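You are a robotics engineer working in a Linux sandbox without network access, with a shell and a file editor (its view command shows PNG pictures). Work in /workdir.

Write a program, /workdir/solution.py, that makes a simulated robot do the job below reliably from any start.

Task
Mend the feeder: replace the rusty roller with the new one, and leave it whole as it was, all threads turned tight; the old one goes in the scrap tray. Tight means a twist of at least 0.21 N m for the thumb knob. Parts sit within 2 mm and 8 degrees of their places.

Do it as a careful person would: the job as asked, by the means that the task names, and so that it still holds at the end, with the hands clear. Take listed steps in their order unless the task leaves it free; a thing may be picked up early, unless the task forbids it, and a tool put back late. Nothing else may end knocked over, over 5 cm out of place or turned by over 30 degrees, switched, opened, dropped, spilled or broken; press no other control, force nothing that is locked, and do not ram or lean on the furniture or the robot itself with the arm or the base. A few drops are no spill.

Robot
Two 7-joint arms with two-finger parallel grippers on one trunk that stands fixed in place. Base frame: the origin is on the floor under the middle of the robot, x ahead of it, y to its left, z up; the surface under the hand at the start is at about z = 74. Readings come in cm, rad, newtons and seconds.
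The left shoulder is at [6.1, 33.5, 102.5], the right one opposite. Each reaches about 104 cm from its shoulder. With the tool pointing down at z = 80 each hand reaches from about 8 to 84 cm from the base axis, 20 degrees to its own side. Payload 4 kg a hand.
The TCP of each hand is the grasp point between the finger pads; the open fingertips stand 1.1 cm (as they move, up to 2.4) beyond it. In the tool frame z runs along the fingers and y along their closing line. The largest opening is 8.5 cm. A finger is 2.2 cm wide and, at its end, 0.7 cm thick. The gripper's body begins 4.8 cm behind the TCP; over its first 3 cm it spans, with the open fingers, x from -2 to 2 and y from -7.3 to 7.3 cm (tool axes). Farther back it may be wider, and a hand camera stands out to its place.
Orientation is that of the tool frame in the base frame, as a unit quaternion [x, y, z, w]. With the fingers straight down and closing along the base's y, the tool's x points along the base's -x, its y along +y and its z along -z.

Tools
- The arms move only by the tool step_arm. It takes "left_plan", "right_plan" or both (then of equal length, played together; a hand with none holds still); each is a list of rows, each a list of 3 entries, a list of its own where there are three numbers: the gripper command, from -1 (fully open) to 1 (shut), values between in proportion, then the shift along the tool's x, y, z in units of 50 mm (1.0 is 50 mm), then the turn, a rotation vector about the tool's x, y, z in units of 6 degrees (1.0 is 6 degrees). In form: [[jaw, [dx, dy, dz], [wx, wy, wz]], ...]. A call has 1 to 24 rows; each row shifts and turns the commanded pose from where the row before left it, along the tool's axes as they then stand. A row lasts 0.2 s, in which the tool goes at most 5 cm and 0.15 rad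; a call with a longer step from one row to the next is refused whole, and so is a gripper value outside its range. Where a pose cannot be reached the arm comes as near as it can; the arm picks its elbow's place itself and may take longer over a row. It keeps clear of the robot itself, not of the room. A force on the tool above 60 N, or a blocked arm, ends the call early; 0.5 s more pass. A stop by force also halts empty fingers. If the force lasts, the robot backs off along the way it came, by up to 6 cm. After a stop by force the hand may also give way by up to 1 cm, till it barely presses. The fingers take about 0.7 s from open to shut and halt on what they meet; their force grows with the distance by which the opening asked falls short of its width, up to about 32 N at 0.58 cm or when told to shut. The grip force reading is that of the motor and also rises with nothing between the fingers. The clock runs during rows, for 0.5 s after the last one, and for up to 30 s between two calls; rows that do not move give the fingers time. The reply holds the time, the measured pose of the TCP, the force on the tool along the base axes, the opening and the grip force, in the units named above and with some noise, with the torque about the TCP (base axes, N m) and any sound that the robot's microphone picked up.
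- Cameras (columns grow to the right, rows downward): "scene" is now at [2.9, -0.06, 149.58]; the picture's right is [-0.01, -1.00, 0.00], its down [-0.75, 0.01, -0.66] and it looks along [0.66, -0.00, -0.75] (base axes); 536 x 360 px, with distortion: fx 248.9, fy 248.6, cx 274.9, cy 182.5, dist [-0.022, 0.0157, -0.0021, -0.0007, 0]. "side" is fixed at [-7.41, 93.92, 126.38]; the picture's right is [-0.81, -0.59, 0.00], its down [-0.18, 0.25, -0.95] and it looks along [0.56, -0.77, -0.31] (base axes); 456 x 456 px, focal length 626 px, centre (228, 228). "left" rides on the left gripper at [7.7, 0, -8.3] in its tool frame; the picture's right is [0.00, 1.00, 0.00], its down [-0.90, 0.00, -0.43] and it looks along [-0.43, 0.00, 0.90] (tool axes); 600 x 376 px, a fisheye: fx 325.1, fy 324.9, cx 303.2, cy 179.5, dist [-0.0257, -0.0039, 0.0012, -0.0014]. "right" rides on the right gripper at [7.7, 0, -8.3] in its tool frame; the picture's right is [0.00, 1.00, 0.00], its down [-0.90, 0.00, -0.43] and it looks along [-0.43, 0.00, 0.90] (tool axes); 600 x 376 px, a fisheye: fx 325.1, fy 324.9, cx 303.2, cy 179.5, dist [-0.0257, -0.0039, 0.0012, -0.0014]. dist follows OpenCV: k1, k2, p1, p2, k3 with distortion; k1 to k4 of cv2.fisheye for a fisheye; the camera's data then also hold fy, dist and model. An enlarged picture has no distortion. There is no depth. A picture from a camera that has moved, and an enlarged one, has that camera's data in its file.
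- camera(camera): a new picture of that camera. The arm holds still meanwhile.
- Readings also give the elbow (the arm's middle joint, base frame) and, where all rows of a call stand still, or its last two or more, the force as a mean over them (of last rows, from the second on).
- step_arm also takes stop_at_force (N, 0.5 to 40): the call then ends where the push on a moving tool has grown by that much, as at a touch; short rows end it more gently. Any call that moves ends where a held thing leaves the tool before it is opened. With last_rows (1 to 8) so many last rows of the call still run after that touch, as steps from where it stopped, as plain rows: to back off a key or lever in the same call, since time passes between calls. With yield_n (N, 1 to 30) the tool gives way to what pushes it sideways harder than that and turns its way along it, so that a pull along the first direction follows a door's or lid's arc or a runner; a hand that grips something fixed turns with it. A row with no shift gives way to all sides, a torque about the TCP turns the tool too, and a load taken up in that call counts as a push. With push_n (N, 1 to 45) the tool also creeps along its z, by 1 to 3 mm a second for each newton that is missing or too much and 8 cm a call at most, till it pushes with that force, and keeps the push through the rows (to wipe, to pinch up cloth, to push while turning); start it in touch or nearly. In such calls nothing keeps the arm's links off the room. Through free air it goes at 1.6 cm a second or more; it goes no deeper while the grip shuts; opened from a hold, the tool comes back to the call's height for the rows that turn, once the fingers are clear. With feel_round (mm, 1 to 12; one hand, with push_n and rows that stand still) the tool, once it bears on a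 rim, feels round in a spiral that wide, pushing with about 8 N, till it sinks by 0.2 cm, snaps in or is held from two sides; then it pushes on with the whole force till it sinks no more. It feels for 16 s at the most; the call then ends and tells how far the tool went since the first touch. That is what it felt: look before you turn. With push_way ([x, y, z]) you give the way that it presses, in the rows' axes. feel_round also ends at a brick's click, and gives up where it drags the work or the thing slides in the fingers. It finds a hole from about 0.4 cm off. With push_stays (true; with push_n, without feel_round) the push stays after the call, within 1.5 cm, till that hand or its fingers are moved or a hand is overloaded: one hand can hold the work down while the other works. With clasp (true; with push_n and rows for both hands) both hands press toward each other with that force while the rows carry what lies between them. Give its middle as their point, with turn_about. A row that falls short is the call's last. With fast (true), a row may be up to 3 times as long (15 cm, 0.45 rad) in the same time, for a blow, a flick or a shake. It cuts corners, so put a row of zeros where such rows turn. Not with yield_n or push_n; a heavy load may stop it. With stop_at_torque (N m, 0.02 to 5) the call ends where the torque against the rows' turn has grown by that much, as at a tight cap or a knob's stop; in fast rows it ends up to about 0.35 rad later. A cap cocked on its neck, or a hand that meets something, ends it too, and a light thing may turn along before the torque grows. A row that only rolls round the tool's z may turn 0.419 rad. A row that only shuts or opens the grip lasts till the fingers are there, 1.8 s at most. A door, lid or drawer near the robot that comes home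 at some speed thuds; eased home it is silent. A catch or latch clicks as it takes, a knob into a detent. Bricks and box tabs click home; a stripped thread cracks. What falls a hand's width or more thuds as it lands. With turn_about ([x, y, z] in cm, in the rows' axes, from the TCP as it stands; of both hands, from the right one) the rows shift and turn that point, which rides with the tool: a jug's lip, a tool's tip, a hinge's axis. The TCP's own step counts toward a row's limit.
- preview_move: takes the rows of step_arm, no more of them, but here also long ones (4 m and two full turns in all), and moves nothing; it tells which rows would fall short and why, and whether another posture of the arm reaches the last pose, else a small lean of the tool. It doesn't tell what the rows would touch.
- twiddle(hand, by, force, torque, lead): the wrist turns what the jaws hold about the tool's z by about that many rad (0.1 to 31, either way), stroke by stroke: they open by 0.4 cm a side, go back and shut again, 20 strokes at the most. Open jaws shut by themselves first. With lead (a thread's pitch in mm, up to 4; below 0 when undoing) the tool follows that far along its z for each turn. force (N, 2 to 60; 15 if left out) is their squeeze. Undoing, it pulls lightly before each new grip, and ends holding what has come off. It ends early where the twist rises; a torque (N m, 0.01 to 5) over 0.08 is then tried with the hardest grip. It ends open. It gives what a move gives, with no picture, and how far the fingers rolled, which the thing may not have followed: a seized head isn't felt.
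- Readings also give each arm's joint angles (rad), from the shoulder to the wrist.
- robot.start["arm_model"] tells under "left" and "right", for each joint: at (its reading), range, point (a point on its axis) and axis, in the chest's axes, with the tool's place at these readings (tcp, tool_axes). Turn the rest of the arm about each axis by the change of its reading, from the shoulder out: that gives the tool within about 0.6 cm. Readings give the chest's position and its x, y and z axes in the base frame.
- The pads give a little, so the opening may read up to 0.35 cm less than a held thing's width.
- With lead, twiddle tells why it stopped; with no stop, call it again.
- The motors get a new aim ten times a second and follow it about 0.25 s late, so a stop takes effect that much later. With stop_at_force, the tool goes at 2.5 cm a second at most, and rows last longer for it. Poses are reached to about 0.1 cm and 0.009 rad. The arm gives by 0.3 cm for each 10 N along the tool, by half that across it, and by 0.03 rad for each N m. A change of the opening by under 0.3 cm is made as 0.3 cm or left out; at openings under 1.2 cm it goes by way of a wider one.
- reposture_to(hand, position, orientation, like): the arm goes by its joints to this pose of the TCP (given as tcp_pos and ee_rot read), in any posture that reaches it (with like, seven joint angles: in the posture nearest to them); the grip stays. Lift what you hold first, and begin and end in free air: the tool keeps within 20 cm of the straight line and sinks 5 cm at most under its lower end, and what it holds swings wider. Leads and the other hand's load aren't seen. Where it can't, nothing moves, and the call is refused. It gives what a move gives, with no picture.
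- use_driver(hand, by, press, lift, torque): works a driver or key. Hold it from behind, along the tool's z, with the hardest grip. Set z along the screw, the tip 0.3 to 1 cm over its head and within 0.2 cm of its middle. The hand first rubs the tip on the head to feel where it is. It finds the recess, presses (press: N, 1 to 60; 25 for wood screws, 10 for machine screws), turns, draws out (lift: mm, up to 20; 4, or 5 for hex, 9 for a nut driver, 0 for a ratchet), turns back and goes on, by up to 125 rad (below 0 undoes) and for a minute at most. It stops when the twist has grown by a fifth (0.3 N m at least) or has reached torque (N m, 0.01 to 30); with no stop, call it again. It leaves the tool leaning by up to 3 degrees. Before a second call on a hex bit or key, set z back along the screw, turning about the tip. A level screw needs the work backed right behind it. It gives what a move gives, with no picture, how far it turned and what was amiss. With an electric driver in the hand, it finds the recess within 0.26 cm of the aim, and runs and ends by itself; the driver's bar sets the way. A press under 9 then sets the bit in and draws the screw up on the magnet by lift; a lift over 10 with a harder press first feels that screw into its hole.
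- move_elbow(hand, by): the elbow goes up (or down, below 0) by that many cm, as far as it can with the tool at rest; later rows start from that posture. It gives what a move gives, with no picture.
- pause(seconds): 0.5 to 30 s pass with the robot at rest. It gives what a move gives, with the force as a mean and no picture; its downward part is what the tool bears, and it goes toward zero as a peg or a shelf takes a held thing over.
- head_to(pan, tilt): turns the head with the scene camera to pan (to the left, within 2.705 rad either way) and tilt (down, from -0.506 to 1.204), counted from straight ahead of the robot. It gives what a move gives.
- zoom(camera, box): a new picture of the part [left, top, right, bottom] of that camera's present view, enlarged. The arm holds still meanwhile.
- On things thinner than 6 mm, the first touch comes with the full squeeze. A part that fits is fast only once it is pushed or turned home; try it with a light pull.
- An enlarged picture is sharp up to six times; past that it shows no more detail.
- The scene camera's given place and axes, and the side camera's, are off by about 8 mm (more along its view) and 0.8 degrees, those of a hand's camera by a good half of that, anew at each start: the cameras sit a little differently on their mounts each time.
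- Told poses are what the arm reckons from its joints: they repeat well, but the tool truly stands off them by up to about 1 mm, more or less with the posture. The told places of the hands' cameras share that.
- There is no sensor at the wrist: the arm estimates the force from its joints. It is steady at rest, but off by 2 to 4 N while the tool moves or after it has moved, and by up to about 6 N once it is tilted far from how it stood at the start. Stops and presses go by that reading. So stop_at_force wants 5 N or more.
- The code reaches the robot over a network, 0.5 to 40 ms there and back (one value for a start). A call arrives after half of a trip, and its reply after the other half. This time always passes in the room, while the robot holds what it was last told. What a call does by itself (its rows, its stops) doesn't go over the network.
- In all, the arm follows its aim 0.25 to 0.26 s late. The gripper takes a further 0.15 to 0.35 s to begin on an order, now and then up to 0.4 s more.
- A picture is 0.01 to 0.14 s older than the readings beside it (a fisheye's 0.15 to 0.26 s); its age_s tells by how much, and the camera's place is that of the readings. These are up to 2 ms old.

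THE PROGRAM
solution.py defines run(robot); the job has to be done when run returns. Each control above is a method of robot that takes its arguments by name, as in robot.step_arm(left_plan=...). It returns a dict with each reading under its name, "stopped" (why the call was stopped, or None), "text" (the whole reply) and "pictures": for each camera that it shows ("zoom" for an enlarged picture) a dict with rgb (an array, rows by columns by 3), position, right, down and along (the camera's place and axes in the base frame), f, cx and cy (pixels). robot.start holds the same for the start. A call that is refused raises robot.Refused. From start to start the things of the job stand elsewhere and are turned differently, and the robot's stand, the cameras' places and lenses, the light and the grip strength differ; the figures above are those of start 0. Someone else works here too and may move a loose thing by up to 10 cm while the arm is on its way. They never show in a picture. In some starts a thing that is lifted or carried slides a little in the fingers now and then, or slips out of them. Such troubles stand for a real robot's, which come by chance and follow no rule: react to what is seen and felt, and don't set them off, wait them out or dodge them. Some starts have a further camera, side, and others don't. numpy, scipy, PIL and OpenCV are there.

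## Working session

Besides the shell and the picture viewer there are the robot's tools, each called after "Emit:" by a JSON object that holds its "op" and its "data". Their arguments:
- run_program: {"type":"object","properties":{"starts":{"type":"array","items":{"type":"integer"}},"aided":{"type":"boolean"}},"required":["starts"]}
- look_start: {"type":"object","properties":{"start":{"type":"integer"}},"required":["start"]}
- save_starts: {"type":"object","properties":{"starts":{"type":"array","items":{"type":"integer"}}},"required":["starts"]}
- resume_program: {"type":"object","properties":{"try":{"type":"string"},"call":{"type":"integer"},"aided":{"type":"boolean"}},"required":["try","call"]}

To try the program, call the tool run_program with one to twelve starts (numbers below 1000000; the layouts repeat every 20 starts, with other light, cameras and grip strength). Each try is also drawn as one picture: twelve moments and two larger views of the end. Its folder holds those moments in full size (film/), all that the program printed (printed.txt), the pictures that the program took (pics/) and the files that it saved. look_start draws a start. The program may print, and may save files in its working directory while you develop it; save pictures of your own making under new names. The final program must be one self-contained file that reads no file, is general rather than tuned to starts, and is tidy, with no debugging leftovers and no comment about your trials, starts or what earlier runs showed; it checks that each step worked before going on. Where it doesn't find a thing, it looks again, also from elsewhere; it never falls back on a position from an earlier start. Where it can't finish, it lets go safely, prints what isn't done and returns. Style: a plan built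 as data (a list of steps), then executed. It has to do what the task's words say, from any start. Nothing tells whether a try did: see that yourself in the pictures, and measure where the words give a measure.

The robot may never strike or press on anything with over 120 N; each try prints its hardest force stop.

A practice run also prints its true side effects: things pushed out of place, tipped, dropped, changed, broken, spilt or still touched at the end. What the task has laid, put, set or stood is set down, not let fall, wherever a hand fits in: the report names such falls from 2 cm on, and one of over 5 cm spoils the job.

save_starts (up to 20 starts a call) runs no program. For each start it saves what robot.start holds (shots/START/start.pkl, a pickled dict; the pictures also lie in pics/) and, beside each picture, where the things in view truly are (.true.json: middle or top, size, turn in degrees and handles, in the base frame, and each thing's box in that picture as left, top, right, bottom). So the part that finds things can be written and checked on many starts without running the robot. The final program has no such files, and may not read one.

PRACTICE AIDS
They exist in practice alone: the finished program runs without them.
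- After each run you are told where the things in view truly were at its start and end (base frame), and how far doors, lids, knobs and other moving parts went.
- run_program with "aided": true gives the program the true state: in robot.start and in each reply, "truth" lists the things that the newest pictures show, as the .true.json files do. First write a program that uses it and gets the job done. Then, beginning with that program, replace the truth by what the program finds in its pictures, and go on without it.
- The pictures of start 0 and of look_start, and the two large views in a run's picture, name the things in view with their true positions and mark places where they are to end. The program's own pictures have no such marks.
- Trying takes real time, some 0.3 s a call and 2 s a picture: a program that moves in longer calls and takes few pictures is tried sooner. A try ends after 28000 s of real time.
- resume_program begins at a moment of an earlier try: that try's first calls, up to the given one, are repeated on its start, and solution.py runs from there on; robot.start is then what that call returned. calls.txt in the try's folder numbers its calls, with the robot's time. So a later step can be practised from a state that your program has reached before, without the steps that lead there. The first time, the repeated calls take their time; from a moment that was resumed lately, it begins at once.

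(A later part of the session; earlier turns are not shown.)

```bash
        self.camera = inverse(self.pose) @ self.lens.told
        self.mount, self.wood = np.zeros(6), self.lens.table_colour()
        self.shoulder = np.add(robot.start['chest position'], robot.start['arm_model'][side]['point'][1])

    def read(self, key):
        return self.reading[f'{self.side}_{key}']

    @property
    def pose(self):
        return frame(self.read('tcp_pos'), Rotation.from_quat(self.read('ee_rot')).as_matrix())

    def outline(self):
        points = hand_outline(self.read('grip_width'))
        return np.vstack([points, carry(self.part.grip, self.part.outline())]) if self.part else points

    def bearing(self, poses):
        """The direction from the shoulder to the wrist."""
        return heading(poses[..., :3, 3] - WRIST * poses[..., :3, 2] - self.shoulder)

    def roll(self, poses):
        """How far the last joint is wound; it runs from just over 0 to just under a full turn."""
        return self.sign * (heading(poses[..., :3, 1]) - np.pi / 2 - self.bearing(poses)) % (2 * np.pi)

    def strain(self, poses):
        """How awkward each pose is for the arm; infinite where it is out of reach."""
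        arm = poses[:, :3, 3] - WRIST * poses[:, :3, 2] - self.shoulder
        stretch, roll = norm(arm, axis=1), self.roll(poses)
        lean = np.arccos(np.clip(-poses[:, 2, 2], -1, 1))
        spare = np.minimum(roll, 2 * np.pi - roll) - 0.5 * abs(np.sin(roll)) * lean
        excess = np.array([(stretch - 66) / 3, (32 - norm(arm[:, :2], axis=1)) / 5, (self.sign * arm[:, 1] - 2) / 3,
                           (0.5 - spare) / 0.17, lean / 0.5]).clip(0)
        return np.where(excess.max(0) > 2, np.inf, (excess ** 2).sum(0) + 0.05 * (roll - 1.3) ** 2)

    def call(self, control, **arguments):
        self.reading, self.parked = getattr(self.robot, control)(**arguments), False
        if self.part and (self.read('grip_width') < self.part.width - 0.5
                          or 'left the tool' in (self.reading['stopped'] or '')):
            part = self.part
            self.let_go()
            part.lost = True
            raise Trouble(f'the {part.name} has slipped out of the fingers')
        return self.reading['stopped']

    def play(self, steps, **options):
        return self.call('step_arm', **{f'{self.side}_plan': [[self.jaw, *step] for step in steps]}, **options)

    def path(self, start, goal, pace):
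        """Poses on the straight way to the goal, turning the way round that the wrist allows."""
        (yaw0, lean0), (yaw1, lean1) = yaw_and_lean(start), yaw_and_lean(goal)
        turn = wrap(yaw1 - yaw0)
        if abs(turn) > 0.1 or norm(goal[:3, 3] - start[:3, 3]) > 8:
            wound = np.pi - self.read('joint angles')[6]
            needed = self.sign * (self.roll(goal) - wound) + wrap(self.bearing(goal) - self.bearing(start))
            turn = needed + wrap(turn - needed)
        shift = goal[:3, 3] - start[:3, 3]
        count = int(max(norm(shift) / pace, (abs(turn) + norm(lean1 - lean0)) / 0.14)) + 1
        return [frame(start[:3, 3] + t * shift, hand_axes(yaw0 + t * turn, lean0 + t * (lean1 - lean0)))
                for t in np.arange(1, count + 1) / count]

    def move(self, *goals, pace=3.0, rest=0, **options):
        """Go through the goals at pace cm a row. With options for step_arm, tell whether a touch ended it."""
        poses = [self.pose]
        for goal in goals:
            poses += self.path(poses[-1], goal, pace)
        steps = [[list(shift / 5), list(turn / (6 * DEGREE))] for shift, turn in map(difference, poses, poses[1:])]
        steps += [STILL] * rest
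        for first in range(0, len(steps), 24):
            stopped = self.play(steps[first:first + 24], **options)
            if stopped and options:
                return True
            if stopped or 'out of reach' in self.reading['text']:
                raise Trouble(f'the {self.side} arm did not get there: {stopped or "out of reach"}')
        return False

    def settle(self, goal):
        """Work off what is left of the way to a goal that is close."""
        for _ in range(4):
            shift, turn = difference(self.pose, goal)
            if norm(shift) < 0.045 and norm(turn) < 0.004:
                break
            self.move(goal, pace=0.5, rest=1)

    def tuck_elbow(self):
        """Keep the elbow from standing out to the side, where the room may be."""
        if self.sign * (self.read('elbow')[1] - self.shoulder[1]) > 5:
            self.call('move_elbow', hand=self.side, by=15)

    def open(self, width):
        self.jaw = float(np.clip(1 - 2 * width / 8.5, -1, 1))
        if abs(self.read('grip_width') - width) > 0.15:
            self.play([STILL] * 2)

    def hold(self, part):
        """Take note that the fingers have the part."""
        self.jaw, self.part, part.hand = 1.0, part, self
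        part.grip = inverse(self.pose) @ part.pose
        part.grip[1, 3] = 0

    def let_go(self):
        part = self.part
        part.pose, part.hand, self.part = self.pose @ part.grip, None, None

    def zoom(self, point, span):
        """A view of the span cm round a point. The arm has to be at rest."""
        camera = self.pose @ self.camera
        half = int(np.clip(self.lens.focal[0] * span / norm(point - camera[:3, 3]), 50, self.lens.size[1] / 2))
        middle = np.clip(self.lens.pixels(point, camera), half, self.lens.size - half).astype(int)
        box = [int(n) for n in np.r_[middle - half, middle + half]]
        return View(self.robot.zoom(camera=self.side, box=box)['pictures']['zoom'], self.mount, self.wood)

    def picture(self):
        return View(self.robot.camera(camera=self.side)['pictures'][self.side], self.mount, self.wood)


# ---------------------------------------------------------------- the job

HOVER = 4.5           # height over a grip or a place from which it is looked at and approached
PLAY = 0.55           # between each finger and a part that it passes


class Job:
    def __init__(self, robot):
        self.robot = robot
        self.hands = [Hand(robot, 'right'), Hand(robot, 'left')]
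        self.knob = Part('knob', 'red', KNOB_EDGES, (1.5, 1.5, 0.8), 0, (4.8, 0, 1.2), 1.4)
        self.bar = Part('bar', 'yellow', BAR_EDGES, (6, 1.2, 0.4), 2, (0, 0, 0), 2.2)
        self.rusty = Part('rusty roller', 'rust', ROLLER_EDGES, (2, 2, 0.7), 4, (0, 0, -1.2), 2.3)
        self.new = Part('new roller', 'grey', ROLLER_EDGES, (2, 2, 0.7), 4, (0, 0, -1.2), 2.3)
        self.tray = Part('scrap tray', 'red', TRAY_EDGES, (6, 4.5, 1.4), 2)
        self.parts = [self.knob, self.bar, self.rusty, self.new]
        self.table, self.feeder, self.leaflets, self.room = TABLE, [], [], None
        self.scene_lens = View(robot.start['pictures']['scene'])
        self.scene_mount, self.scene_wood = np.zeros(6), self.scene_lens.table_colour()

    # ---- keeping clear

    def obstacles(self, but=None):
        boxes = [Box(frame(), (-500, -500, 0), (500, 500, self.table))] + self.feeder + self.leaflets
        boxes += [Box(part.pose, -part.half, part.half) for part in self.parts
                  if part is not but and not part.lost and not part.hand]
        if self.tray.pose is not None:
            half = self.tray.half
            for axis in (X, Y):
                boxes += [Box(self.tray.pose, -half, half - axis * (2 * half - 0.5)),
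                          Box(self.tray.pose, -half + axis * (2 * half - 0.5), half)]
        return boxes

    def gaps(self, poses, outline, but=None):
        """The distance from the outline, at each pose, to each obstacle."""
        points = carry(poses, outline)
        return np.array([box.gap(points).min(-1) for box in self.obstacles(but)])

    def effort(self, hand, poses, opening, but=None, hover=HOVER):
        """How awkward and how tight each pose is; infinite where it cannot be taken."""
        effort = np.maximum(hand.strain(poses), hand.strain(raised(poses, hover)))
        possible = np.isfinite(effort)
        gaps = self.gaps(poses[possible], hand_outline(opening), but)
        effort[possible] += np.where(gaps.min(0) < 0.05, np.inf, 2 * (ramp(gaps, 1.2, 0) ** 2).sum(0))
        return effort

    def travel(self, hand, goal):
        """Go to the goal, no higher than it takes to pass over what is in the way."""
        for other in self.hands:
            if other is not hand and not other.parked:
                self.park(other)
        self.cross(hand, goal)

    def cross(self, hand, goal):
        hand.tuck_elbow()
        start, outline = hand.pose, hand.outline()
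        margin = 1.5 if norm(goal[:2, 3] - start[:2, 3]) > 2 else 0.5
        for height in np.arange(min(start[2, 3], goal[2, 3]), self.table + 24):
            ends = [raised(pose, max(0, height - pose[2, 3])) for pose in (start, goal)]
            gaps = self.gaps(np.array(hand.path(*ends, 1.0)), outline)
            if gaps.min() > margin and gaps[0].min() > 2.5 * margin:
                break
        else:
            ends = start, goal
        hand.move(*ends, goal, rest=3)

    def park(self, hand):
        """Move the hand to its own side, out of the other's way and out of the scene camera's view."""
        self.cross(hand, frame(hand.shoulder * [1, 1, 0] + (35, 2 * hand.sign, self.table + 23),
                               hand_axes(hand.sign * np.pi / 2)))
        hand.tuck_elbow()
        hand.parked = True

    # ---- looking

    def scene(self):
        for hand in self.hands:
            if not hand.parked:
                self.park(hand)
        box = self.scene_lens.box_round(plane(np.array([25, 135]), np.array([-52, 52]), self.table).reshape(-1, 3))
        return View(self.robot.zoom(camera='scene', box=box)['pictures']['zoom'], self.scene_mount, self.scene_wood)

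    def viewpoint(self, hand, point, distance, roll=None):
        """The easiest pose, and its effort, from which the hand's camera sees the point ahead of the fingers."""
        bearing = heading(point - hand.shoulder)
        sight = hand.camera[:3, 3] + distance * (np.cos(0.26) * Z - np.sin(0.26) * X)
        rolls = angles(18) if roll is None else [roll]
        axes = [hand_axes(bearing + hand.sign * roll, lean * outward(bearing - np.pi / 2))
                for roll in rolls for lean in np.arange(-0.26, 0.8, 0.13)]
        poses = np.array([frame(point - a @ sight, a) for a in axes])
        effort = self.effort(hand, poses, 8.5, hover=0) + 0.2 * abs(hand.roll(poses) - hand.roll(hand.pose))
        return poses[effort.argmin()], effort.min()

    def look(self, point, distance, hands=None, roll=None):
        """Bring the camera of the hand that has it easiest over the point, and return that hand."""
        choices = [(hand, *self.viewpoint(hand, point, distance, roll)) for hand in hands or self.hands]
        hand, pose, effort = min(choices, key=lambda choice: choice[2] + 2 * choice[0].parked)
        if not np.isfinite(effort):
            return None
        self.travel(hand, pose)
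        return hand

    def spots(self, view, part):
        """Where a view suggests that the part lies, on the table or on the feeder; the likeliest first."""
        def on_table(grid):
            taken = self.feeder[1:3] + self.leaflets
            if part is self.knob and not self.tray.lost:
                taken = taken + [Box(self.tray.pose, -self.tray.half - 0.5, self.tray.half + 0.5)]
            return np.min([box.gap(grid) for box in taken], 0) > 0.5

        def on_feeder(grid):
            return self.feeder[1].gap(grid - 3 * Z) < 1

        spots = find_spots(view, part, self.table + part.half[2], on_table)
        if part is not self.tray and part.pose is not None:
            spots += find_spots(view, part, self.bar.home[2, 3] - 1, on_feeder)
        return [pose for _, pose in sorted(spots, key=lambda spot: -spot[0])]

    def overviews(self, part):
        """Views to search in: the scene camera's, then the hands' from where the part was and from all over."""
        yield self.scene()
        places = [np.array([x, y, self.table]) for x in (65, 40) for y in (-30, -5, 20)]
        if part.pose is not None:
            places.insert(0, part.pose[:3, 3])
        for place in places:
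            hand = self.look(place, 30)
            if hand:
                yield hand.picture()

    def recognise(self, part, view, spot):
        """The part's pose in a close view of a spot, and the quality of that fit."""
        place, fit = spot[:3, 3], (None, 0.0)
        if place[2] < self.table + 2:
            level = [frame(place, rot(yaw * Z)) for yaw in part.headings()]
            fit = part.shape.measure(view, level, 4, LEVEL)
        return fit

    def find(self, part):
        """Look for a part whose place is not known."""
        if not part.lost:
            return
        tried = []
        for overview in self.overviews(part):
            for spot in self.spots(overview, part):
                if any(norm(spot[:3, 3] - place) < 1.5 for place in tried):
                    continue
                tried.append(spot[:3, 3])
                hand = self.look(spot[:3, 3], 16 + 1.5 * part.half[0])
                if not hand:
                    continue
                pose, quality = self.recognise(part, hand.zoom(spot[:3, 3], part.half[0] + 4), spot)
                if quality > GOOD_FIT:
                    if part.pose is not None:
                        pose = min(part.alike(pose), key=lambda alike: norm(difference(alike, part.pose)[1]))
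                    part.pose, part.lost = pose, False
                    return
        raise Trouble(f'the {part.name} was not found')

    def check(self, hand, part, good=GOOD_FIT):
        """Measure a part that should be in front of the hand's camera."""
        view = hand.zoom(part.pose[:3, 3], part.half[0] + 2)
        resting = tilt(part.pose) < 0.03 and abs(part.pose[2, 3] - part.half[2] - self.table) < 0.25
        guesses = [spun(part.pose, angle) for angle in ((0, -0.1, 0.1) if part.turns else (0,))]
        pose, quality = part.shape.measure(view, guesses, 1.2, LEVEL if resting else NEARLY_LEVEL)
        if quality < good:
            part.lost = True
            raise Trouble(f'the {part.name} is not where it was')
        part.pose, part.lost = pose, False

    def check_grip(self, part):
        """Measure how the part lies between the fingers; it may have slid."""
        hand = part.hand
        tool = hand.pose
        view = hand.zoom((tool @ part.grip)[:3, 3], part.half[0] + 1.2)
        slack = (0.4, 0.1, 0.4, 0.02, 0.15, 0.15 if part.round else 0.02)
        pose, quality = part.shape.measure(view, [tool @ part.grip], 0.6, slack, tool[:3, :3])
        if quality < GOOD_FIT + 0.1:
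            guesses = [tool @ frame(part.grip[:3, 3] + sunk * Z, rot(swing * Y) @ part.grip[:3, :3])
                       for sunk in (0, 0.4, 0.8) for swing in np.arange(-0.6, 0.7, 0.1)]
            other = part.shape.measure(view, guesses, 1.2, slack, tool[:3, :3], tries=5)
            pose, quality = max((pose, quality), other, key=lambda fit: fit[1])
        if quality > GOOD_FIT - 0.1:
            part.grip = inverse(tool) @ pose

    # ---- picking up and setting down

    def spare_places(self, part):
        """Level poses on bare table, near the feeder and within the reach of both hands."""
        grid = plane(*WORK_AREA, self.table + part.half[2])
        room = self.room.copy()
        for other in self.parts + [self.tray]:
            if other is not part and other.pose is not None and not other.hand:
                room = np.minimum(room, norm(grid - other.pose[:3, 3], axis=-1) - other.half[0])
        stretch = [norm(grid - hand.shoulder + WRIST * Z, axis=-1) for hand in self.hands]
        cost = (norm(grid - self.bar.home[:3, 3], axis=-1) + 4 * (part.half[0] + 7 - room).clip(0)
                + 3 * (stretch[0] - 58).clip(0) + 3 * (42 - stretch[0]).clip(0)
                + (3 if part is self.rusty else 0.5) * (stretch[1] - 62).clip(0))
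        place = grid[np.unravel_index(cost.argmin(), cost.shape)]
        return [frame(place, rot(yaw * Z)) for yaw in angles(12)]

    def grips(self, part):
        """Poses of the part in the tool's axes, with the fingertips just short of its underside."""
        grips = []
        for lean in np.arange(-4, 5) * 0.13:
            aside = 0.65 * np.clip(lean / 0.8, -1, 1)
            height = 0.17 + (1.1 - abs(aside)) * abs(np.sin(lean)) - part.half[2]
            for yaw in angles(24 if part.round else 2):
                tip = frame(height * Z, rot(yaw * Z) @ rot(lean * Y) @ DOWN)
                grips.append(inverse(tip @ frame((aside, 0, -FINGERTIP))))
        return np.array(grips)

    def best_place(self, hand, part, grip, places):
        """The easiest of the places for a part held like this, and the effort that it takes."""
        poses = np.array(places) @ inverse(grip)
        effort = self.effort(hand, poses, part.width + 2 * PLAY, part)
        return places[effort.argmin()], effort.min()

    def best_grip(self, part, places, hands):
        """The hand and grip with which the part is best taken to one of the places, if there is one."""
        grips, best = self.grips(part), (np.inf, None, None)
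        for hand in hands:
            taking = self.effort(hand, part.pose @ inverse(grips), part.width + 2 * PLAY, part)
            for i in np.argsort(taking)[:60]:
                if taking[i] < best[0]:
                    effort = taking[i] + self.best_place(hand, part, grips[i], places)[1] + 2 * hand.parked
                    best = min(best, (effort, hand, grips[i]), key=lambda choice: choice[0])
        return best[1:]

    def reach_round(self, hand, part, grip):
        """Bring the open fingers round the part, after a last look at it."""
        self.travel(hand, raised(part.pose @ inverse(grip), HOVER))
        hand.open(part.width + 2 * PLAY)
        self.check(hand, part)
        goal = part.pose @ inverse(grip)
        hand.move(raised(goal, 2.2), pace=1.0)
        if hand.move(goal, pace=0.35, stop_at_force=8) and hand.pose[2, 3] > goal[2, 3] + 0.25:
            part.lost = True
            raise Trouble(f'the fingers met something on their way to the {part.name}')
        hand.settle(goal)

    def lift(self, part):
        hand = part.hand
        hand.move(raised(hand.pose, part.entry), pace=0.4)
        hand.move(raised(hand.pose, HOVER - part.entry), pace=1.0, rest=3)
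        self.check_grip(part)

    def pick_up(self, part, places, hands):
        hand, grip = self.best_grip(part, places, hands)
        if hand is None:
            hand, grip = self.best_grip(part, self.spare_places(part), self.hands)
        if hand is None:
            part.lost = True
            raise Trouble(f'the {part.name} cannot be gripped as it lies')
        self.reach_round(hand, part, grip)
        hand.open(0)
        if abs(hand.read('grip_width') - part.width) > 0.4:
            part.lost = True
            raise Trouble(f'the fingers have missed the {part.name}')
        hand.hold(part)
        self.lift(part)

    def bring(self, part, places, hands):
        """Hold the part over the best of the places and return that; if need be, take it anew from the table."""
        for _ in range(3):
            if not part.hand:
                self.pick_up(part, places, hands)
            hand = part.hand
            place, effort = self.best_place(hand, part, part.grip, places)
            if hand in hands and np.isfinite(effort):
                self.travel(hand, raised(place @ inverse(part.grip), HOVER))
                self.check_grip(part)
                return place
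            self.put_on_table(part)
        raise Trouble(f'the {part.name} cannot be brought to its place')

    def release(self, part):
        hand = part.hand
        hand.let_go()
        hand.open(part.width + 2 * PLAY)
        hand.move(raised(hand.pose, HOVER), pace=1.0, rest=3)

    def set_down(self, part, place):
        """Lower the part till it stands on its place, and let go."""
        hand = part.hand
        goal = place @ inverse(part.grip)
        hand.move(raised(goal, 3.0), pace=1.0)
        if not hand.move(raised(goal, 0.3), pace=0.4, stop_at_force=8):
            hand.move(raised(goal, -0.3), pace=0.08, stop_at_force=5)
        if hand.pose[2, 3] > goal[2, 3] + 0.4:
            self.room[norm(plane(*WORK_AREA, place[2, 3]) - place[:3, 3], axis=-1) < 4] = 0
            raise Trouble(f'something is in the way of the {part.name}')
        self.release(part)

    def put_on_table(self, part):
        hand = part.hand
        place, effort = self.best_place(hand, part, part.grip, self.spare_places(part))
        if not np.isfinite(effort):
            raise Trouble(f'the {part.name} cannot be set down as it is held')
        self.travel(hand, raised(place @ inverse(part.grip), HOVER))
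        self.check_grip(part)
        self.set_down(part, place)
        self.check(hand, part)

    def thread_on(self, part, seat):
        """Lower the part over its pins or shaft till it sits, and let go; if it catches, lift it and aim anew."""
        hand = part.hand
        for attempt in range(4):
            goal = seat @ inverse(part.grip)
            hand.move(raised(goal, part.entry + 0.4), pace=0.5)
            hand.settle(raised(goal, part.entry + 0.1))
            options = {'yield_n': 2} if attempt % 2 else {}
            hand.move(raised(goal, -0.25), pace=0.12, stop_at_force=8 + 3 * attempt, **options)
            if hand.pose[2, 3] < goal[2, 3] + 0.25:
                return self.release(part)
            hand.move(raised(hand.pose, part.entry + 0.5), pace=0.4, rest=3)
            self.check_grip(part)
        self.put_on_table(part)
        raise Trouble(f'the {part.name} does not go on')

    # ---- the steps of the plan

    def view_bar(self, hand, guess):
        """Views of the mounted bar from near and far and from two sides, and its fit in each."""
        views, poses = [], []
        for distance, roll in ((24, 0.6), (17, 0.6), (17, 2.2), (23, 2.2)):
            if not self.look(guess[:3, 3], distance, [hand], roll):
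                continue
            view = hand.zoom(guess[:3, 3], 8 if views else 10)
            turns = np.arange(-0.15, 0.16, 0.05)
            pose, _ = self.bar.shape.measure(view, [spun(guess, turn) for turn in turns], 4, (1, 1, 1, 0.03, 0.03, 0.1))
            ends = [view.map('red', carry(end, plane(np.arange(4, 5.7, 0.2), np.arange(-1, 1.1, 0.2), 1.8))).mean()
                    for end in self.bar.alike(pose)]
            pose, quality = BAR_BESIDE_KNOB.refine(view, self.bar.alike(pose)[np.argmax(ends)], NEARLY_LEVEL,
                                                   np.eye(3), (0.15, 0.08, 0.05, 0.05))
            if quality > GOOD_FIT and max(ends) > 0.4:
                views.append(view)
                poses.append(pose)
                guess = frame((*pose[:2, 3], guess[2, 3]), rot(heading(pose[:3, 0]) * Z))
            elif not views:
                break
        return views, poses, guess

    def place_feeder(self, mounted):
        self.table = mounted[2, 3] - BAR_HEIGHT
        self.feeder = [Box(mounted, (x0, y0, -BAR_HEIGHT), (x1, y1, top)) for x0, x1, y0, y1, top in FEEDER_BLOCKS]
        for part in self.parts:
            part.home = mounted @ frame(part.seat)
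        for part in (self.knob, self.bar, self.rusty):
            part.pose, part.lost = part.home, False

    def feel_knob(self, hand):
        """How much higher than believed the knob's top is, by a touch with shut fingers."""
        top = frame(self.knob.home[:3, 3] + (self.knob.half[2] + FINGERTIP) * Z, hand_axes(yaw_and_lean(hand.pose)[0]))
        self.travel(hand, raised(top, 4))
        hand.open(0)
        hand.move(raised(top, 1.5), pace=1.0)
        touched = hand.move(raised(top, -1.5), pace=0.08, stop_at_force=5)
        error = hand.pose[2, 3] - top[2, 3]
        hand.move(raised(top, 4), pace=1.0)
        if not touched:
            raise Trouble('the knob was not felt')
        return error + 0.03

    def survey(self):
        """Find the feeder, and calibrate the cameras on its bar."""
        right, left = self.hands
        for hand in self.hands:
            hand.tuck_elbow()
            hand.open(8.5)
        for overview in self.overviews(self.bar):
            if self.room is None:
                scene, self.leaflets = overview, find_leaflets(overview, self.table)
            for _, spot in find_spots(overview, self.bar, self.table + BAR_HEIGHT, lambda grid: True):
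                views, poses, mounted = self.view_bar(right, spot)
                if len(views) >= 3:
                    break
            else:
                continue
            break
        else:
            raise Trouble('the feeder was not found')
        self.place_feeder(calibrate(BAR_BESIDE_KNOB, views, poses, mounted, 1.0)[1])
        right.mount, mounted = calibrate(BAR_BESIDE_KNOB, views, poses, raised(self.bar.home, self.feel_knob(right)), 1e-3)
        self.place_feeder(mounted)

        views, poses, _ = self.view_bar(left, mounted)
        if len(views) >= 3:
            left.mount = calibrate(BAR_BESIDE_KNOB, views, poses, mounted, 1e-3)[0]

        seen = self.bar.shape.slide(scene, [mounted], 4)[0]
        self.scene_mount[:3] += (mounted[:3, 3] - seen[:3, 3]) @ scene.pose[:3, :3]
        scene = self.scene()
        self.leaflets = find_leaflets(scene, self.table)
        bare = np.uint8(scene.map('wood', plane(*WORK_AREA, self.table)) > 0.5)
        bare = cv2.morphologyEx(bare, cv2.MORPH_CLOSE, np.ones((4, 4)), borderValue=0)
        self.room = cv2.distanceTransform(bare, cv2.DIST_L2, 5) * 0.25

    def grip_on_stud(self):
        """Bring a hand round the knob with its axis on the stud's, and return it."""
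        knob, hand = self.knob, self.hands[0]
        grips = np.array([grip for grip in self.grips(knob) if grip[2, 2] < -0.9999]) @ frame(-0.15 * Z)
        seat = raised(knob.home, knob.pose[2, 3] - knob.home[2, 3])
        grip = grips[self.effort(hand, seat @ inverse(grips), knob.width + 2 * PLAY, knob).argmin()]
        self.travel(hand, raised(seat @ inverse(grip), HOVER))
        hand.open(knob.width + 2 * PLAY)
        self.check(hand, knob)
        if not self.on_stud():
            raise Trouble('the knob is not on its stud')
        goal = seat @ inverse(grip)
        if hand.move(goal, pace=0.4, stop_at_force=8) and hand.pose[2, 3] > goal[2, 3] + 0.25:
            raise Trouble('the fingers met something on their way to the knob')
        hand.settle(goal)
        return hand

    def on_stud(self):
        shift = self.knob.pose[:3, 3] - self.knob.home[:3, 3]
        return not self.knob.hand and norm(shift[:2]) < 0.4 and shift[2] < THREAD + 0.5 and tilt(self.knob.pose) < 0.25

    def unscrew(self, knob):
        self.find(knob)
        if not self.on_stud():
            return
        hand = self.grip_on_stud()
        start = hand.pose
        for _ in range(6):
            stopped = hand.call('twiddle', hand=hand.side, by=-25, lead=-PITCH, force=20, torque=0.6)
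            knob.pose = raised(knob.pose, hand.pose[2, 3] - start[2, 3])
            start = hand.pose
            if 'come off' in (stopped or ''):
                hand.hold(knob)
                hand.play([STILL])
                return self.lift(knob)
        raise Trouble('the knob does not come off')

    def put_aside(self, part):
        self.find(part)
        if not part.hand:
            if part.pose[2, 3] < self.table + 2:
                return
            self.pick_up(part, self.spare_places(part), self.hands)
        self.put_on_table(part)

    def note_shaft(self, roller):
        """The old roller's square hole shows how the shaft is turned."""
        hand = self.look(roller.home[:3, 3], 15, self.hands[:1])
        view = hand.zoom(roller.home[:3, 3], 3.5)
        pose, quality = roller.shape.measure(view, [spun(roller.home, a) for a in roller.headings()], 0.5, LEVEL)
        if quality < GOOD_FIT or norm(pose[:3, 3] - roller.home[:3, 3]) > 0.3:
            raise Trouble('the rusty roller is not seen on its shaft')
        roller.pose = self.new.home = frame(roller.home[:3, 3], rot(heading(pose[:3, 0]) * Z))

    def in_tray(self, part):
        inside = abs(carry(inverse(self.tray.pose), part.pose[:3, 3])) < self.tray.half - (1.5, 1.5, 0)
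        return not part.hand and inside.all()

    def scrap(self, part):
        self.find(self.tray)
        self.find(part)
        if self.in_tray(part):
            return
        floor = self.tray.pose[:3, 3] * [1, 1, 0] + (self.table + TRAY_FLOOR + part.half[2]) * Z
        place = self.bring(part, [frame(floor, rot(yaw * Z)) for yaw in angles(24)], self.hands)
        hand = part.hand
        self.check(hand, self.tray, good=0.3)
        place[:2, 3] = self.tray.pose[:2, 3]
        self.set_down(part, place)
        self.check(hand, part, good=0.35)

    def mount(self, part):
        seat = raised(part.home, THREAD) if part is self.knob else part.home
        self.find(part)
        if not (self.on_stud() if part is self.knob else part.is_at(seat)):
            seat = self.bring(part, [seat] if part is self.bar else part.alike(seat), self.hands[:1])
            hand = part.hand
            self.thread_on(part, seat)
            self.check(hand, part)
            if not (self.on_stud() if part is self.knob else part.is_at(seat, 0.2)):
                raise Trouble(f'the {part.name} is not on its seat')

    def tighten(self, knob):
        self.mount(knob)
        hand = self.grip_on_stud()
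        hand.open(0)
        hand.play([STILL] * 4, push_n=4)
        for _ in range(6):
            stopped = hand.call('twiddle', hand=hand.side, by=25, lead=PITCH, force=20, torque=TIGHT)
            if 'torque asked for' in (stopped or ''):
                break
        else:
            raise Trouble('the knob does not come tight')
        knob.pose = knob.home
        hand.move(raised(hand.pose, HOVER), pace=1.0, rest=3)
        self.check(hand, knob)
        if not knob.is_at(knob.home, 0.25):
            raise Trouble('the knob has not come down on the bar')

    def withdraw(self):
        for hand in self.hands:
            if not hand.parked:
                self.park(hand)

    # ---- when a step goes wrong

    def back_off(self):
        """Lift any hand that is down among the things."""
        for hand in self.hands:
            if hand.parked:
                continue
            if not hand.part:
                hand.open(max(hand.read('grip_width') + 2 * PLAY * (hand.jaw == 1), 4.25 * (1 - hand.jaw)))
            if self.gaps(hand.pose[None], hand.outline()).min() < 3:
                hand.move(raised(hand.pose, 3.5), pace=0.6)

    def give_up(self):
        for part in self.parts:
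            if part.hand:
                self.put_on_table(part)
        self.withdraw()


Step = namedtuple('Step', 'text action part')

PLAN = [
    Step('find the feeder', Job.survey, None),
    Step('unscrew the knob', Job.unscrew, 'knob'),
    Step('put the knob aside', Job.put_aside, 'knob'),
    Step('put the bar aside', Job.put_aside, 'bar'),
    Step('see how the shaft is turned', Job.note_shaft, 'rusty'),
    Step('put the rusty roller in the scrap tray', Job.scrap, 'rusty'),
    Step('put the new roller on the shaft', Job.mount, 'new'),
    Step('put the bar back', Job.mount, 'bar'),
    Step('put the knob back and turn it tight', Job.tighten, 'knob'),
    Step('take the hands away', Job.withdraw, None),
]
TRIES = 6


def attempt(job, action, *arguments, tries=TRIES):
    """Carry out an action, starting it over after each trouble; tell whether it got done."""
    for number in range(tries):
        try:
            if number:
                job.back_off()
            action(job, *arguments)
            return True
        except (Trouble, job.robot.Refused) as trouble:
            print(f'  {trouble}')
    return False


def run(robot):
    job = Job(robot)
    for number, step in enumerate(PLAN):
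        print(step.text)
        if not attempt(job, step.action, *([getattr(job, step.part)] if step.part else [])):
            attempt(job, Job.back_off, tries=1)
            attempt(job, Job.give_up, tries=3)
            print('Not done: ' + '; '.join(left.text for left in PLAN[number:]))
            return
    print('The feeder is mended.')
E
cat > debug.py <<'E'


# ======== practice hooks ========
import time as _time, pickle as _pickle, builtins as _bi, sys as _sys
_log = open('log.txt', 'w')
_T = {'truth': {}, 'n': 0, 'clock': 0, 'elbow': 0, 't0': _time.time()}
_NAMES = {'knob': 'thumb knob', 'bar': 'keeper bar'}
def dbg(*a):
    _log.write(' '.join(str(x) for x in a) + '\n'); _log.flush()
def print(*a):
    _bi.print('%4d %5.0fs' % (_T['n'], _T['clock']), *a); dbg('#####', *a)
def _p(T):
    return '%s yaw %.1f tilt %.1f' % (T[:3, 3].round(2), np.degrees(heading(T[:3, 0])), np.degrees(tilt(T)))
class _Robot:
    def __init__(s, r): s.r, s.start, s.Refused = r, r.start, r.Refused
    def __getattr__(s, name):
        def f(**kw):
            try: out = getattr(s.r, name)(**kw)
            except s.r.Refused as e:
                dbg('REFUSED', name, e); raise
            _T['n'] += 1; _T['clock'] = out.get('clock', _T['clock'])
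            for t in out.get('truth', []):
                if 'centre' in t: _T['truth'][t['name']] = (t, _T['n'])
            side = kw.get('hand') or ('left' if 'left_plan' in kw else 'right' if 'right_plan' in kw else None)
            if side:
                T = frame(out[side + '_tcp_pos'], Rotation.from_quat(out[side + '_ee_rot']).as_matrix()); y, l = yaw_and_lean(T)
                _T['elbow'] = min(_T['elbow'], out['right_elbow'][1])
                extra = [x for x in out['text'].split('\n') if not x.startswith(('clock', 'left_', 'right_', 'chest', 'head pan', 'stopped', 'hardest', 'stops so', 'left joints', 'right joints'))]
                dbg(_T['n'], '%.0fs' % out['clock'], name[:7], side[0], len(kw.get(side + '_plan', [])), {k: v for k, v in kw.items() if k not in ('hand', 'left_plan', 'right_plan')} or '',
                    T[:3, 3], 'yaw %.1f' % np.degrees(y), np.degrees(l[:2]).round(1), 'F', out[side + '_ft_force'], 'w', out[side + '_grip_width'], 'j7 %.1f' % out[side + '_joint angles'][6], 'el %.0f' % out[side + '_elbow'][1], (out['stopped'] or '')[:90], extra or '')
            else:
                dbg(_T['n'], name, kw.get('camera'))
            return out
        return f
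_measure = Shape.measure
def _m(self, view, guesses, *a, **k):
    t = _time.time(); pose, q = _measure(self, view, guesses, *a, **k)
    dbg('     fit', self.tint, len(guesses), 'q %.2f' % q, _p(pose), '%.1fs' % (_time.time() - t))
    im = np.clip(view.rgb[..., ::-1] * (130.0 / view.wood[2]), 0, 255).astype(np.uint8).copy()
    m = self.match(view, pose, 0.04)
    if m:
        for u, w, d in zip(view.pixels(carry(pose, m.points)), m.weights, m.misses(pose)):
            cv2.circle(im, tuple(int(c) for c in np.round(u * 16)), 18, (0, 255, 0) if w > 0.5 and abs(d) < 0.03 else (255, 0, 255), -1, cv2.LINE_AA, 4)
    cv2.putText(im, '%d %s q %.2f' % (_T['n'], _sys._getframe(1).f_code.co_name, q), (5, 50), 0, 0.9, (0, 255, 255), 2)
    cv2.imwrite('fit_%03d_%d.jpg' % (_T['n'], len(guesses)), im)
    _T.setdefault('fits', []).append(dict(n=_T['n'], tint=self.tint, edges=len(self.points), guesses=guesses, args=a, kw=k, pose=pose, q=q, wood=view.wood, cam=view.pose, who=_sys._getframe(1).f_code.co_name))
    return pose, q
Shape.measure = _m
def _truth(part, pose):
    t = _T['truth'].get(_NAMES.get(part.name, part.name))
    if t and t[1] == _T['n']:
        t = t[0]; per = 360 / (part.turns or 360)
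        dbg('     ERR', part.name, (pose[:3, 3] - t['centre']).round(2), 'yaw %.1f' % ((np.degrees(heading(pose[:3, 0])) - t['yaw'] + per / 2) % per - per / 2), 'true', t['centre'], t['yaw'], 'tilt', t['tilt'])
def _wrap(name, after):
    f = getattr(Job, name)
    def g(self, *a, **k):
        out = f(self, *a, **k); after(self, out, *a); return out
    setattr(Job, name, g)
_wrap('check', lambda j, o, h, p, *a: _truth(p, p.pose))
_wrap('find', lambda j, o, p: _truth(p, p.pose) if not p.hand else 0)
def _grip(j, o, p):
    dbg('     grip', p.grip[:3, 3].round(2), 'axis', np.degrees(p.grip[:2, 2]).round(1), 'yaw %.1f' % np.degrees(heading(p.grip[:3, 0]))); _truth(p, p.hand.pose @ p.grip)
_wrap('check_grip', _grip)
_wrap('place_feeder', lambda j, o, m: dbg('     feeder', _p(m), 'mount', j.hands[0].mount.round(3)))
_wrap('spots', lambda j, o, v, p: dbg('     spots', p.name, [s[:3, 3].round(1) for s in o]))
_leaf = find_leaflets
def find_leaflets(view, table):
    out = _leaf(view, table); dbg('     leaflets', [(_p(inverse(b.into)), b.low[0].round(1), b.high[0].round(1)) for b in out]); return out
_run = run
def run(robot):
    try: _run(_Robot(robot))
    finally:
        _pickle.dump(_T.get('fits'), open('fits.pkl', 'wb'))
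        print('elbow min', _T['elbow'], 'real %.0f s' % (_time.time() - _T['t0']))
E
cat > build.sh <<'E'
#!/bin/sh
cd /workdir; cat core.py debug.py > solution.py; python3 -m py_compile solution.py
E
chmod +x build.sh; ./build.sh
cat > dev/t7.py <<'E'
import sys,pickle,json,time; sys.path.insert(0,'/workdir')
from core import *
np.set_printoptions(precision=1,suppress=True,linewidth=160)
class R: pass
for s in range(20):
    r=R(); r.start=pickle.load(open(f'shots/{s}/start.pkl','rb'))
    d=json.load(open(f'shots/{s}/pics/000_scene.true.json')); d=d if isinstance(d,list) else d.get('things'); t={x['name']:x for x in d if 'centre' in x}
    j=Job(r); v=View(r.start['pictures']['scene'],wood=j.scene_wood)
    j.leaflets=find_leaflets(v,74.)
    sp=find_spots(v,j.bar,81.3,lambda g:True)
    j.place_feeder(frame(t['keeper bar']['centre'],rot(-np.pi/2*Z)))
    print(s,'wood',j.scene_wood.round(2).tolist(),[h.wood.round(2).tolist() for h in j.hands],'\n   bar',[(round(float(q),2),p[:2,3]-t['keeper bar']['centre'][:2]) for q,p in sp],'new',[p[:2,3]-t['new roller']['centre'][:2] for p in j.spots(v,j.new)],'tray',[p[:2,3]-t['scrap tray']['centre'][:2] for p in j.spots(v,j.tray)] if 'scrap tray' in t else '',
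      '\n   ',[(inverse(b.into)[:2,3],round(np.degrees(heading(inverse(b.into)[:3,0]))),float(b.low[0].round(1)),float(b.high[0].round(1))) for b in j.leaflets], t.get('leaflet'))
E
python3 dev/t7.py 2>&1 | sed 's/array//g' | cut -c1-260 | head -70
```

```text
0 wood [0.17000000178813934, 0.28999999165534973, 89.97000122070312] [[0.15000000596046448, 0.27000001072883606, 128.32000732421875], [0.17000000178813934, 0.28999999165534973, 105.69999694824219]] 
   bar [(0.77, ([-0.8,  0.8]))] new [([-0.7,  0.9]), ([ 11.1, -30.3]), ([-17.4,  58.5])] tray [([-0.4,  0.8])] 
    [(([74.5,  9. ]), -89, -21.6, 21.7)] None
1 wood [0.18000000715255737, 0.30000001192092896, 82.43000030517578] [[0.20000000298023224, 0.3100000023841858, 101.62000274658203], [0.1899999976158142, 0.3400000035762787, 104.26000213623047]] 
   bar [(0.78, ([-1.8,  0.2]))] new [([-1.8,  0.5]), ([-12. ,  55.8]), ([25.2, -9.8])] tray [([-0.9, -0.5])] 
    [(([88.2, 28.2]), -80, -10.8, 11.1), (([74.8, 61.3]), -91, -13.8, 16.3), (([70. , -5.8]), -85, -19.7, 16.3)] {'name': 'leaflet', 'centre': [79.8, -0.4, 87.3], 'size': [42.0, 19.3, 26.5], 'yaw': -85.0, 'tilt': 0, 'foot_top_z': [74.0, 100.5], 'box': [206, 77
2 wood [0.11999999731779099, 0.25, 96.29000091552734] [[0.11999999731779099, 0.23999999463558197, 102.56999969482422], [0.14000000059604645, 0.25, 106.08000183105469]] 
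   bar [(0.82, ([1.7, 1.5]))] new [([1.5, 0.7]), ([28.5, 33.5]), ([31. , 14.2])] tray [([2.1, 2. ])] 
    [(([ 82.5, -11. ]), -85, -21.9, 21.6)] None
3 wood [0.1599999964237213, 0.3100000023841858, 100.76000213623047] [[0.20999999344348907, 0.3400000035762787, 102.52999877929688], [0.17000000178813934, 0.3100000023841858, 127.66999816894531]] 
   bar [(0.79, ([1. , 0.8]))] new [([1. , 0.3]), ([12.5, 37.5]), ([20.8,  9.3])] tray [([2.4, 0.8])] 
    [(([78.2, 60. ]), -91, -15.0, 17.4), (([ 80.8, -21.8]), -77, -22.3, 14.6)] None
4 wood [0.1899999976158142, 0.3100000023841858, 87.66999816894531] [[0.17000000178813934, 0.28999999165534973, 111.95999908447266], [0.17000000178813934, 0.3100000023841858, 114.06999969482422]] 
   bar [(0.79, ([-0.5,  1. ]))] new [([-0.6,  1.2]), ([-8.1, 55.5]), ([ 0.6, 29.4])] tray [([0.4, 0.8])] 
    [(([70.2, -7.7]), -76, -21.7, 21.0)] None
5 wood [0.2199999988079071, 0.3499999940395355, 94.43000030517578] [[0.10999999940395355, 0.25, 119.1500015258789], [0.12999999523162842, 0.28999999165534973, 147.17999267578125]] 
   bar [(0.79, ([ 0.5, -0.8]))] new [([ 0.9, -1.2]), ([15.1, 13.5]), ([14.6,  4. ])] tray [([-0.9, -1.8])] 
    [(([81.5, 58.5]), -90, -16.5, 18.1), (([ 82. , -22.3]), -101, -27.4, 14.3)] None
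6 wood [0.25999999046325684, 0.4099999964237213, 90.0199966430664] [[0.23999999463558197, 0.4000000059604645, 103.1500015258789], [0.18000000715255737, 0.36000001430511475, 120.27999877929688]] 
   bar [(0.76, ([0.7, 1.8]))] new [([1.2, 1.6]), ([ 12.9, -17.9]), ([ 4.7, 20.4])] tray [([0.9, 1.5])] 
    [(([93.,  7.]), -84, -22.9, 20.0)] None
7 wood [0.20000000298023224, 0.3400000035762787, 110.23999786376953] [[0.15000000596046448, 0.3100000023841858, 132.8300018310547], [0.17000000178813934, 0.3199999928474426, 117.43000030517578]] 
   bar [(0.78, ([-2.3,  1.2]))] new [([-1.9,  1.1]), ([29.4, 62.1]), ([ 2.6, 56.6])] tray [([-1.6,  0.5])] 
    [(([78.8, 62. ]), -91, -13.0, 15.1), (([77. , -9.2]), -80, -21.1, 21.1)] None
8 wood [0.2199999988079071, 0.3400000035762787, 107.5] [[0.20000000298023224, 0.33000001311302185, 120.9000015258789], [0.20000000298023224, 0.33000001311302185, 130.8699951171875]] 
   bar [(0.77, ([3. , 0.2]))] new [([ 3.5, -0.6]), ([ 6.7, 26.4]), ([ 3.5, 35.9])] tray [([3.4, 0.8])] 
    [(([ 95.8, -19.8]), -74, -32.2, 13.8), (([89.2, 63. ]), -89, -12.0, 13.9)] None
9 wood [0.1899999976158142, 0.3199999928474426, 87.68000030517578] [[0.15000000596046448, 0.28999999165534973, 113.58000183105469], [0.15000000596046448, 0.30000001192092896, 95.08999633789062]] 
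   bar [(0.77, ([-1.3, -1. ]))] new [([-1. , -1.6]), ([15. , 44.9]), ([54.3, 40.1])] tray [([-0.9, -1.2])] 
    [(([69. , 61.2]), -90, -13.8, 16.6), (([70.5,  5.7]), -106, -18.5, 24.4)] {'name': 'leaflet', 'centre': [79.0, 1.2, 87.3], 'size': [42.0, 19.3, 26.5], 'yaw': -106.0, 'tilt': 0, 'foot_top_z': [74.0, 100.5], 'box': [226, 60, 332, 151]}
10 wood [0.1899999976158142, 0.30000001192092896, 101.13999938964844] [[0.17000000178813934, 0.3100000023841858, 105.43000030517578], [0.18000000715255737, 0.33000001311302185, 89.63999938964844]] 
   bar [(0.76, ([-0.3, -0.2]))] new [([ 0.2, -1.1]), ([  9.8, -37.3]), ([ 0. , 17.7])] tray [([ 0.2, -1. ])] 
    [(([80.3,  1.8]), -101, -24.2, 18.9)] {'name': 'leaflet', 'centre': [88.5, 3.4, 87.3], 'size': [42.0, 19.3, 26.5], 'yaw': -102.0, 'tilt': 0, 'foot_top_z': [74.0, 100.5], 'box': [230, 65, 328, 147]}
11 wood [0.18000000715255737, 0.3100000023841858, 86.26000213623047] [[0.1899999976158142, 0.33000001311302185, 114.81999969482422], [0.20000000298023224, 0.3100000023841858, 115.0199966430664]] 
   bar [(0.78, ([1., 0.]))] new [([ 1.2, -0.9]), ([ 22.2, -24.9]), ([ 4.2, 40.1])] tray [([1.6, 0. ])] 
    [(([67.8, -0. ]), -89, -18.9, 24.7)] {'name': 'leaflet', 'centre': [75.0, -2.6, 87.3], 'size': [42.0, 19.3, 26.5], 'yaw': -89.0, 'tilt': 0, 'foot_top_z': [74.0, 100.5], 'box': [219, 88, 322, 164]}
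12 wood [0.18000000715255737, 0.3199999928474426, 100.29000091552734] [[0.20000000298023224, 0.3499999940395355, 114.30000305175781], [0.20999999344348907, 0.3499999940395355, 109.77999877929688]] 
   bar [(0.78, ([-1.3,  1.2]))] new [([-0.6,  1.1]), ([ 0.4, 62.9]), ([27.9, 53.1])] tray [([-1.1,  1.2])] 
    [(([93., 55.]), -81, -11.4, 14.3), (([64.2,  8.3]), -89, -21.3, 21.3)] {'name': 'leaflet', 'centre': [74.0, 6.4, 87.3], 'size': [42.0, 19.3, 26.5], 'yaw': -91.0, 'tilt': 0, 'foot_top_z': [74.0, 100.5], 'box': [180, 78, 311, 169]}
13 wood [0.14000000059604645, 0.30000001192092896, 111.4000015258789] [[0.12999999523162842, 0.30000001192092896, 111.66000366210938], [0.14000000059604645, 0.3199999928474426, 105.26000213623047]] 
   bar [(0.8, ([1.7, 0.2]))] new [([ 2. , -0.4]), ([22.7, 28.4]), ([26. , 19.1])] tray [([2.4, 0. ])] 
    [(([76.,  2.]), -96, -22.9, 14.8)] None
14 wood [0.15000000596046448, 0.30000001192092896, 104.91999816894531] [[0.15000000596046448, 0.2800000011920929, 114.88999938964844], [0.17000000178813934, 0.3100000023841858, 102.87000274658203]] 
   bar [(0.72, ([-0.8, -1. ]))] new [([-0.5, -1.4]), ([-33. , -14.6]), ([ 0.2, 51.4])] tray [([-0.1, -2.2])] 
    [(([ 80.5, -13. ]), -86, -27.1, 14.5), (([75. , 57.8]), -90, -17.2, 19.0)] None
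15 wood [0.12999999523162842, 0.25999999046325684, 86.95999908447266] [[0.12999999523162842, 0.23000000417232513, 109.02999877929688], [0.1899999976158142, 0.30000001192092896, 105.45999908447266]] 
   bar [(0.81, ([-1.3, -1.2]))] new [([-0.8, -1.6]), ([ 21.2, -12.1]), ([10.2, 33.1])] tray [([-0.6, -1.8])] 
    [(([96.2, 37. ]), -80, -10.8, 13.4), (([69. , 60.8]), -90, -14.2, 16.4), (([ 64.5, -10.5]), -79, -15.6, 28.9)] None
16 wood [0.1599999964237213, 0.28999999165534973, 103.0] [[0.18000000715255737, 0.3100000023841858, 124.66999816894531], [0.18000000715255737, 0.3199999928474426, 124.05000305175781]] 
   bar [(0.75, ([ 1.2, -0.2]))] new [([ 27.9, -32.9]), ([ 1.1, -0.3]), ([15.9, 10.9])] tray [([ 2.4, -0.2])] 
    [(([89.7, 62.3]), -94, -12.8, 14.7), (([86.2, -8.7]), -112, -16.1, 26.4)] None
17 wood [0.1899999976158142, 0.3100000023841858, 101.43000030517578] [[0.1899999976158142, 0.33000001311302185, 119.61000061035156], [0.17000000178813934, 0.3199999928474426, 102.7699966430664]] 
   bar [(0.8, ([-1. ,  0.2]))] new [([-1. ,  0.2]), ([ 0.2, 18.2]), ([  8. , -27.1])] tray [([-0.6,  0.2])] 
    [(([ 99., -42.]), -78, -10.1, 13.3), (([80.5, 17. ]), -79, -13.8, 28.5)] None
18 wood [0.20999999344348907, 0.3499999940395355, 109.05999755859375] [[0.1899999976158142, 0.3499999940395355, 127.69999694824219], [0.14000000059604645, 0.3199999928474426, 126.19999694824219]] 
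   bar [(0.73, ([0.5, 1.5]))] new [([0.3, 1.3]), ([-4.4, 14.1]), ([-15.7,  49.3])] tray [([1.6, 1.2])] 
    [(([85.8,  9.2]), -89, -21.3, 21.3)] None
19 wood [0.18000000715255737, 0.3799999952316284, 88.36000061035156] [[0.1899999976158142, 0.3700000047683716, 113.29000091552734], [0.20000000298023224, 0.3799999952316284, 116.77999877929688]] 
   bar [(0.8, ([-1.3,  1.2]))] new [([-1.2,  0.9]), ([13. , 52.4]), ([-13.2,  26.4])] tray [([-0.9,  1.2])] 
    [(([84.7,  3. ]), -74, -26.4, 14.0)] None
```

Emit:
{"op": "run_program", "data": {"starts": [4], "aided": true}}

```text
start 4: the program ran to its end; ended at 664 s after 190 calls; force stops 0; side effects: none; picture: runs/013_start4/film.png
truly, at the start (base frame, cm): new roller middle [58.6, -20.7, 74.7], turned 150.0 degrees; keeper bar middle [51.3, -6.0, 81.3], turned -90.0 degrees; thumb knob middle [51.3, -10.8, 82.5], turned -90.0 degrees; rusty roller middle [51.3, -6.0, 80.1], turned -90.0 degrees; scrap tray top [53.1, 20.0, 74.4], turned -90.0 degrees; scrap tray middle [53.1, 20.0, 75.4], turned -90.0 degrees; drilled pipe middle [48.6, 42.5, 77.4], turned -90.0 degrees; clamp strap middle [59.0, 35.0, 74.5], turned -90.0 degrees
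truly, at the end (base frame, cm): new roller middle [51.3, -6.0, 80.1], turned 89.0 degrees; keeper bar middle [51.3, -5.9, 81.3], turned -90.0 degrees; thumb knob middle [51.3, -10.8, 82.5], turned -82.0 degrees; rusty roller middle [53.2, 20.0, 75.1], turned -135.0 degrees; scrap tray top [53.1, 20.0, 74.4], turned -90.0 degrees; drilled pipe middle [48.6, 42.5, 77.4], turned -90.0 degrees; clamp strap middle [59.0, 35.0, 74.5], turned -90.0 degrees; clamp strap middle [59.0, 40.5, 74.5], turned -90.0 degrees; scrap tray middle [53.1, 20.0, 75.4], turned -90.0 degrees; vee block middle [59.1, 46.5, 75.7], turned -90.0 degrees; vee block middle [59.1, 52.5, 75.7], turned -90.0 degrees
   0     0s find the feeder
  27    54s unscrew the knob
  42   283s put the knob aside
  50   295s put the bar aside
  71   324s see how the shaft is turned
  73   328s put the rusty roller in the scrap tray
  99   365s put the new roller on the shaft
 127   405s put the bar back
 151   439s put the knob back and turn it tight
 189   660s take the hands away
 190   664s The feeder is mended.
 190   664s elbow min -37.49 real 579 s
```

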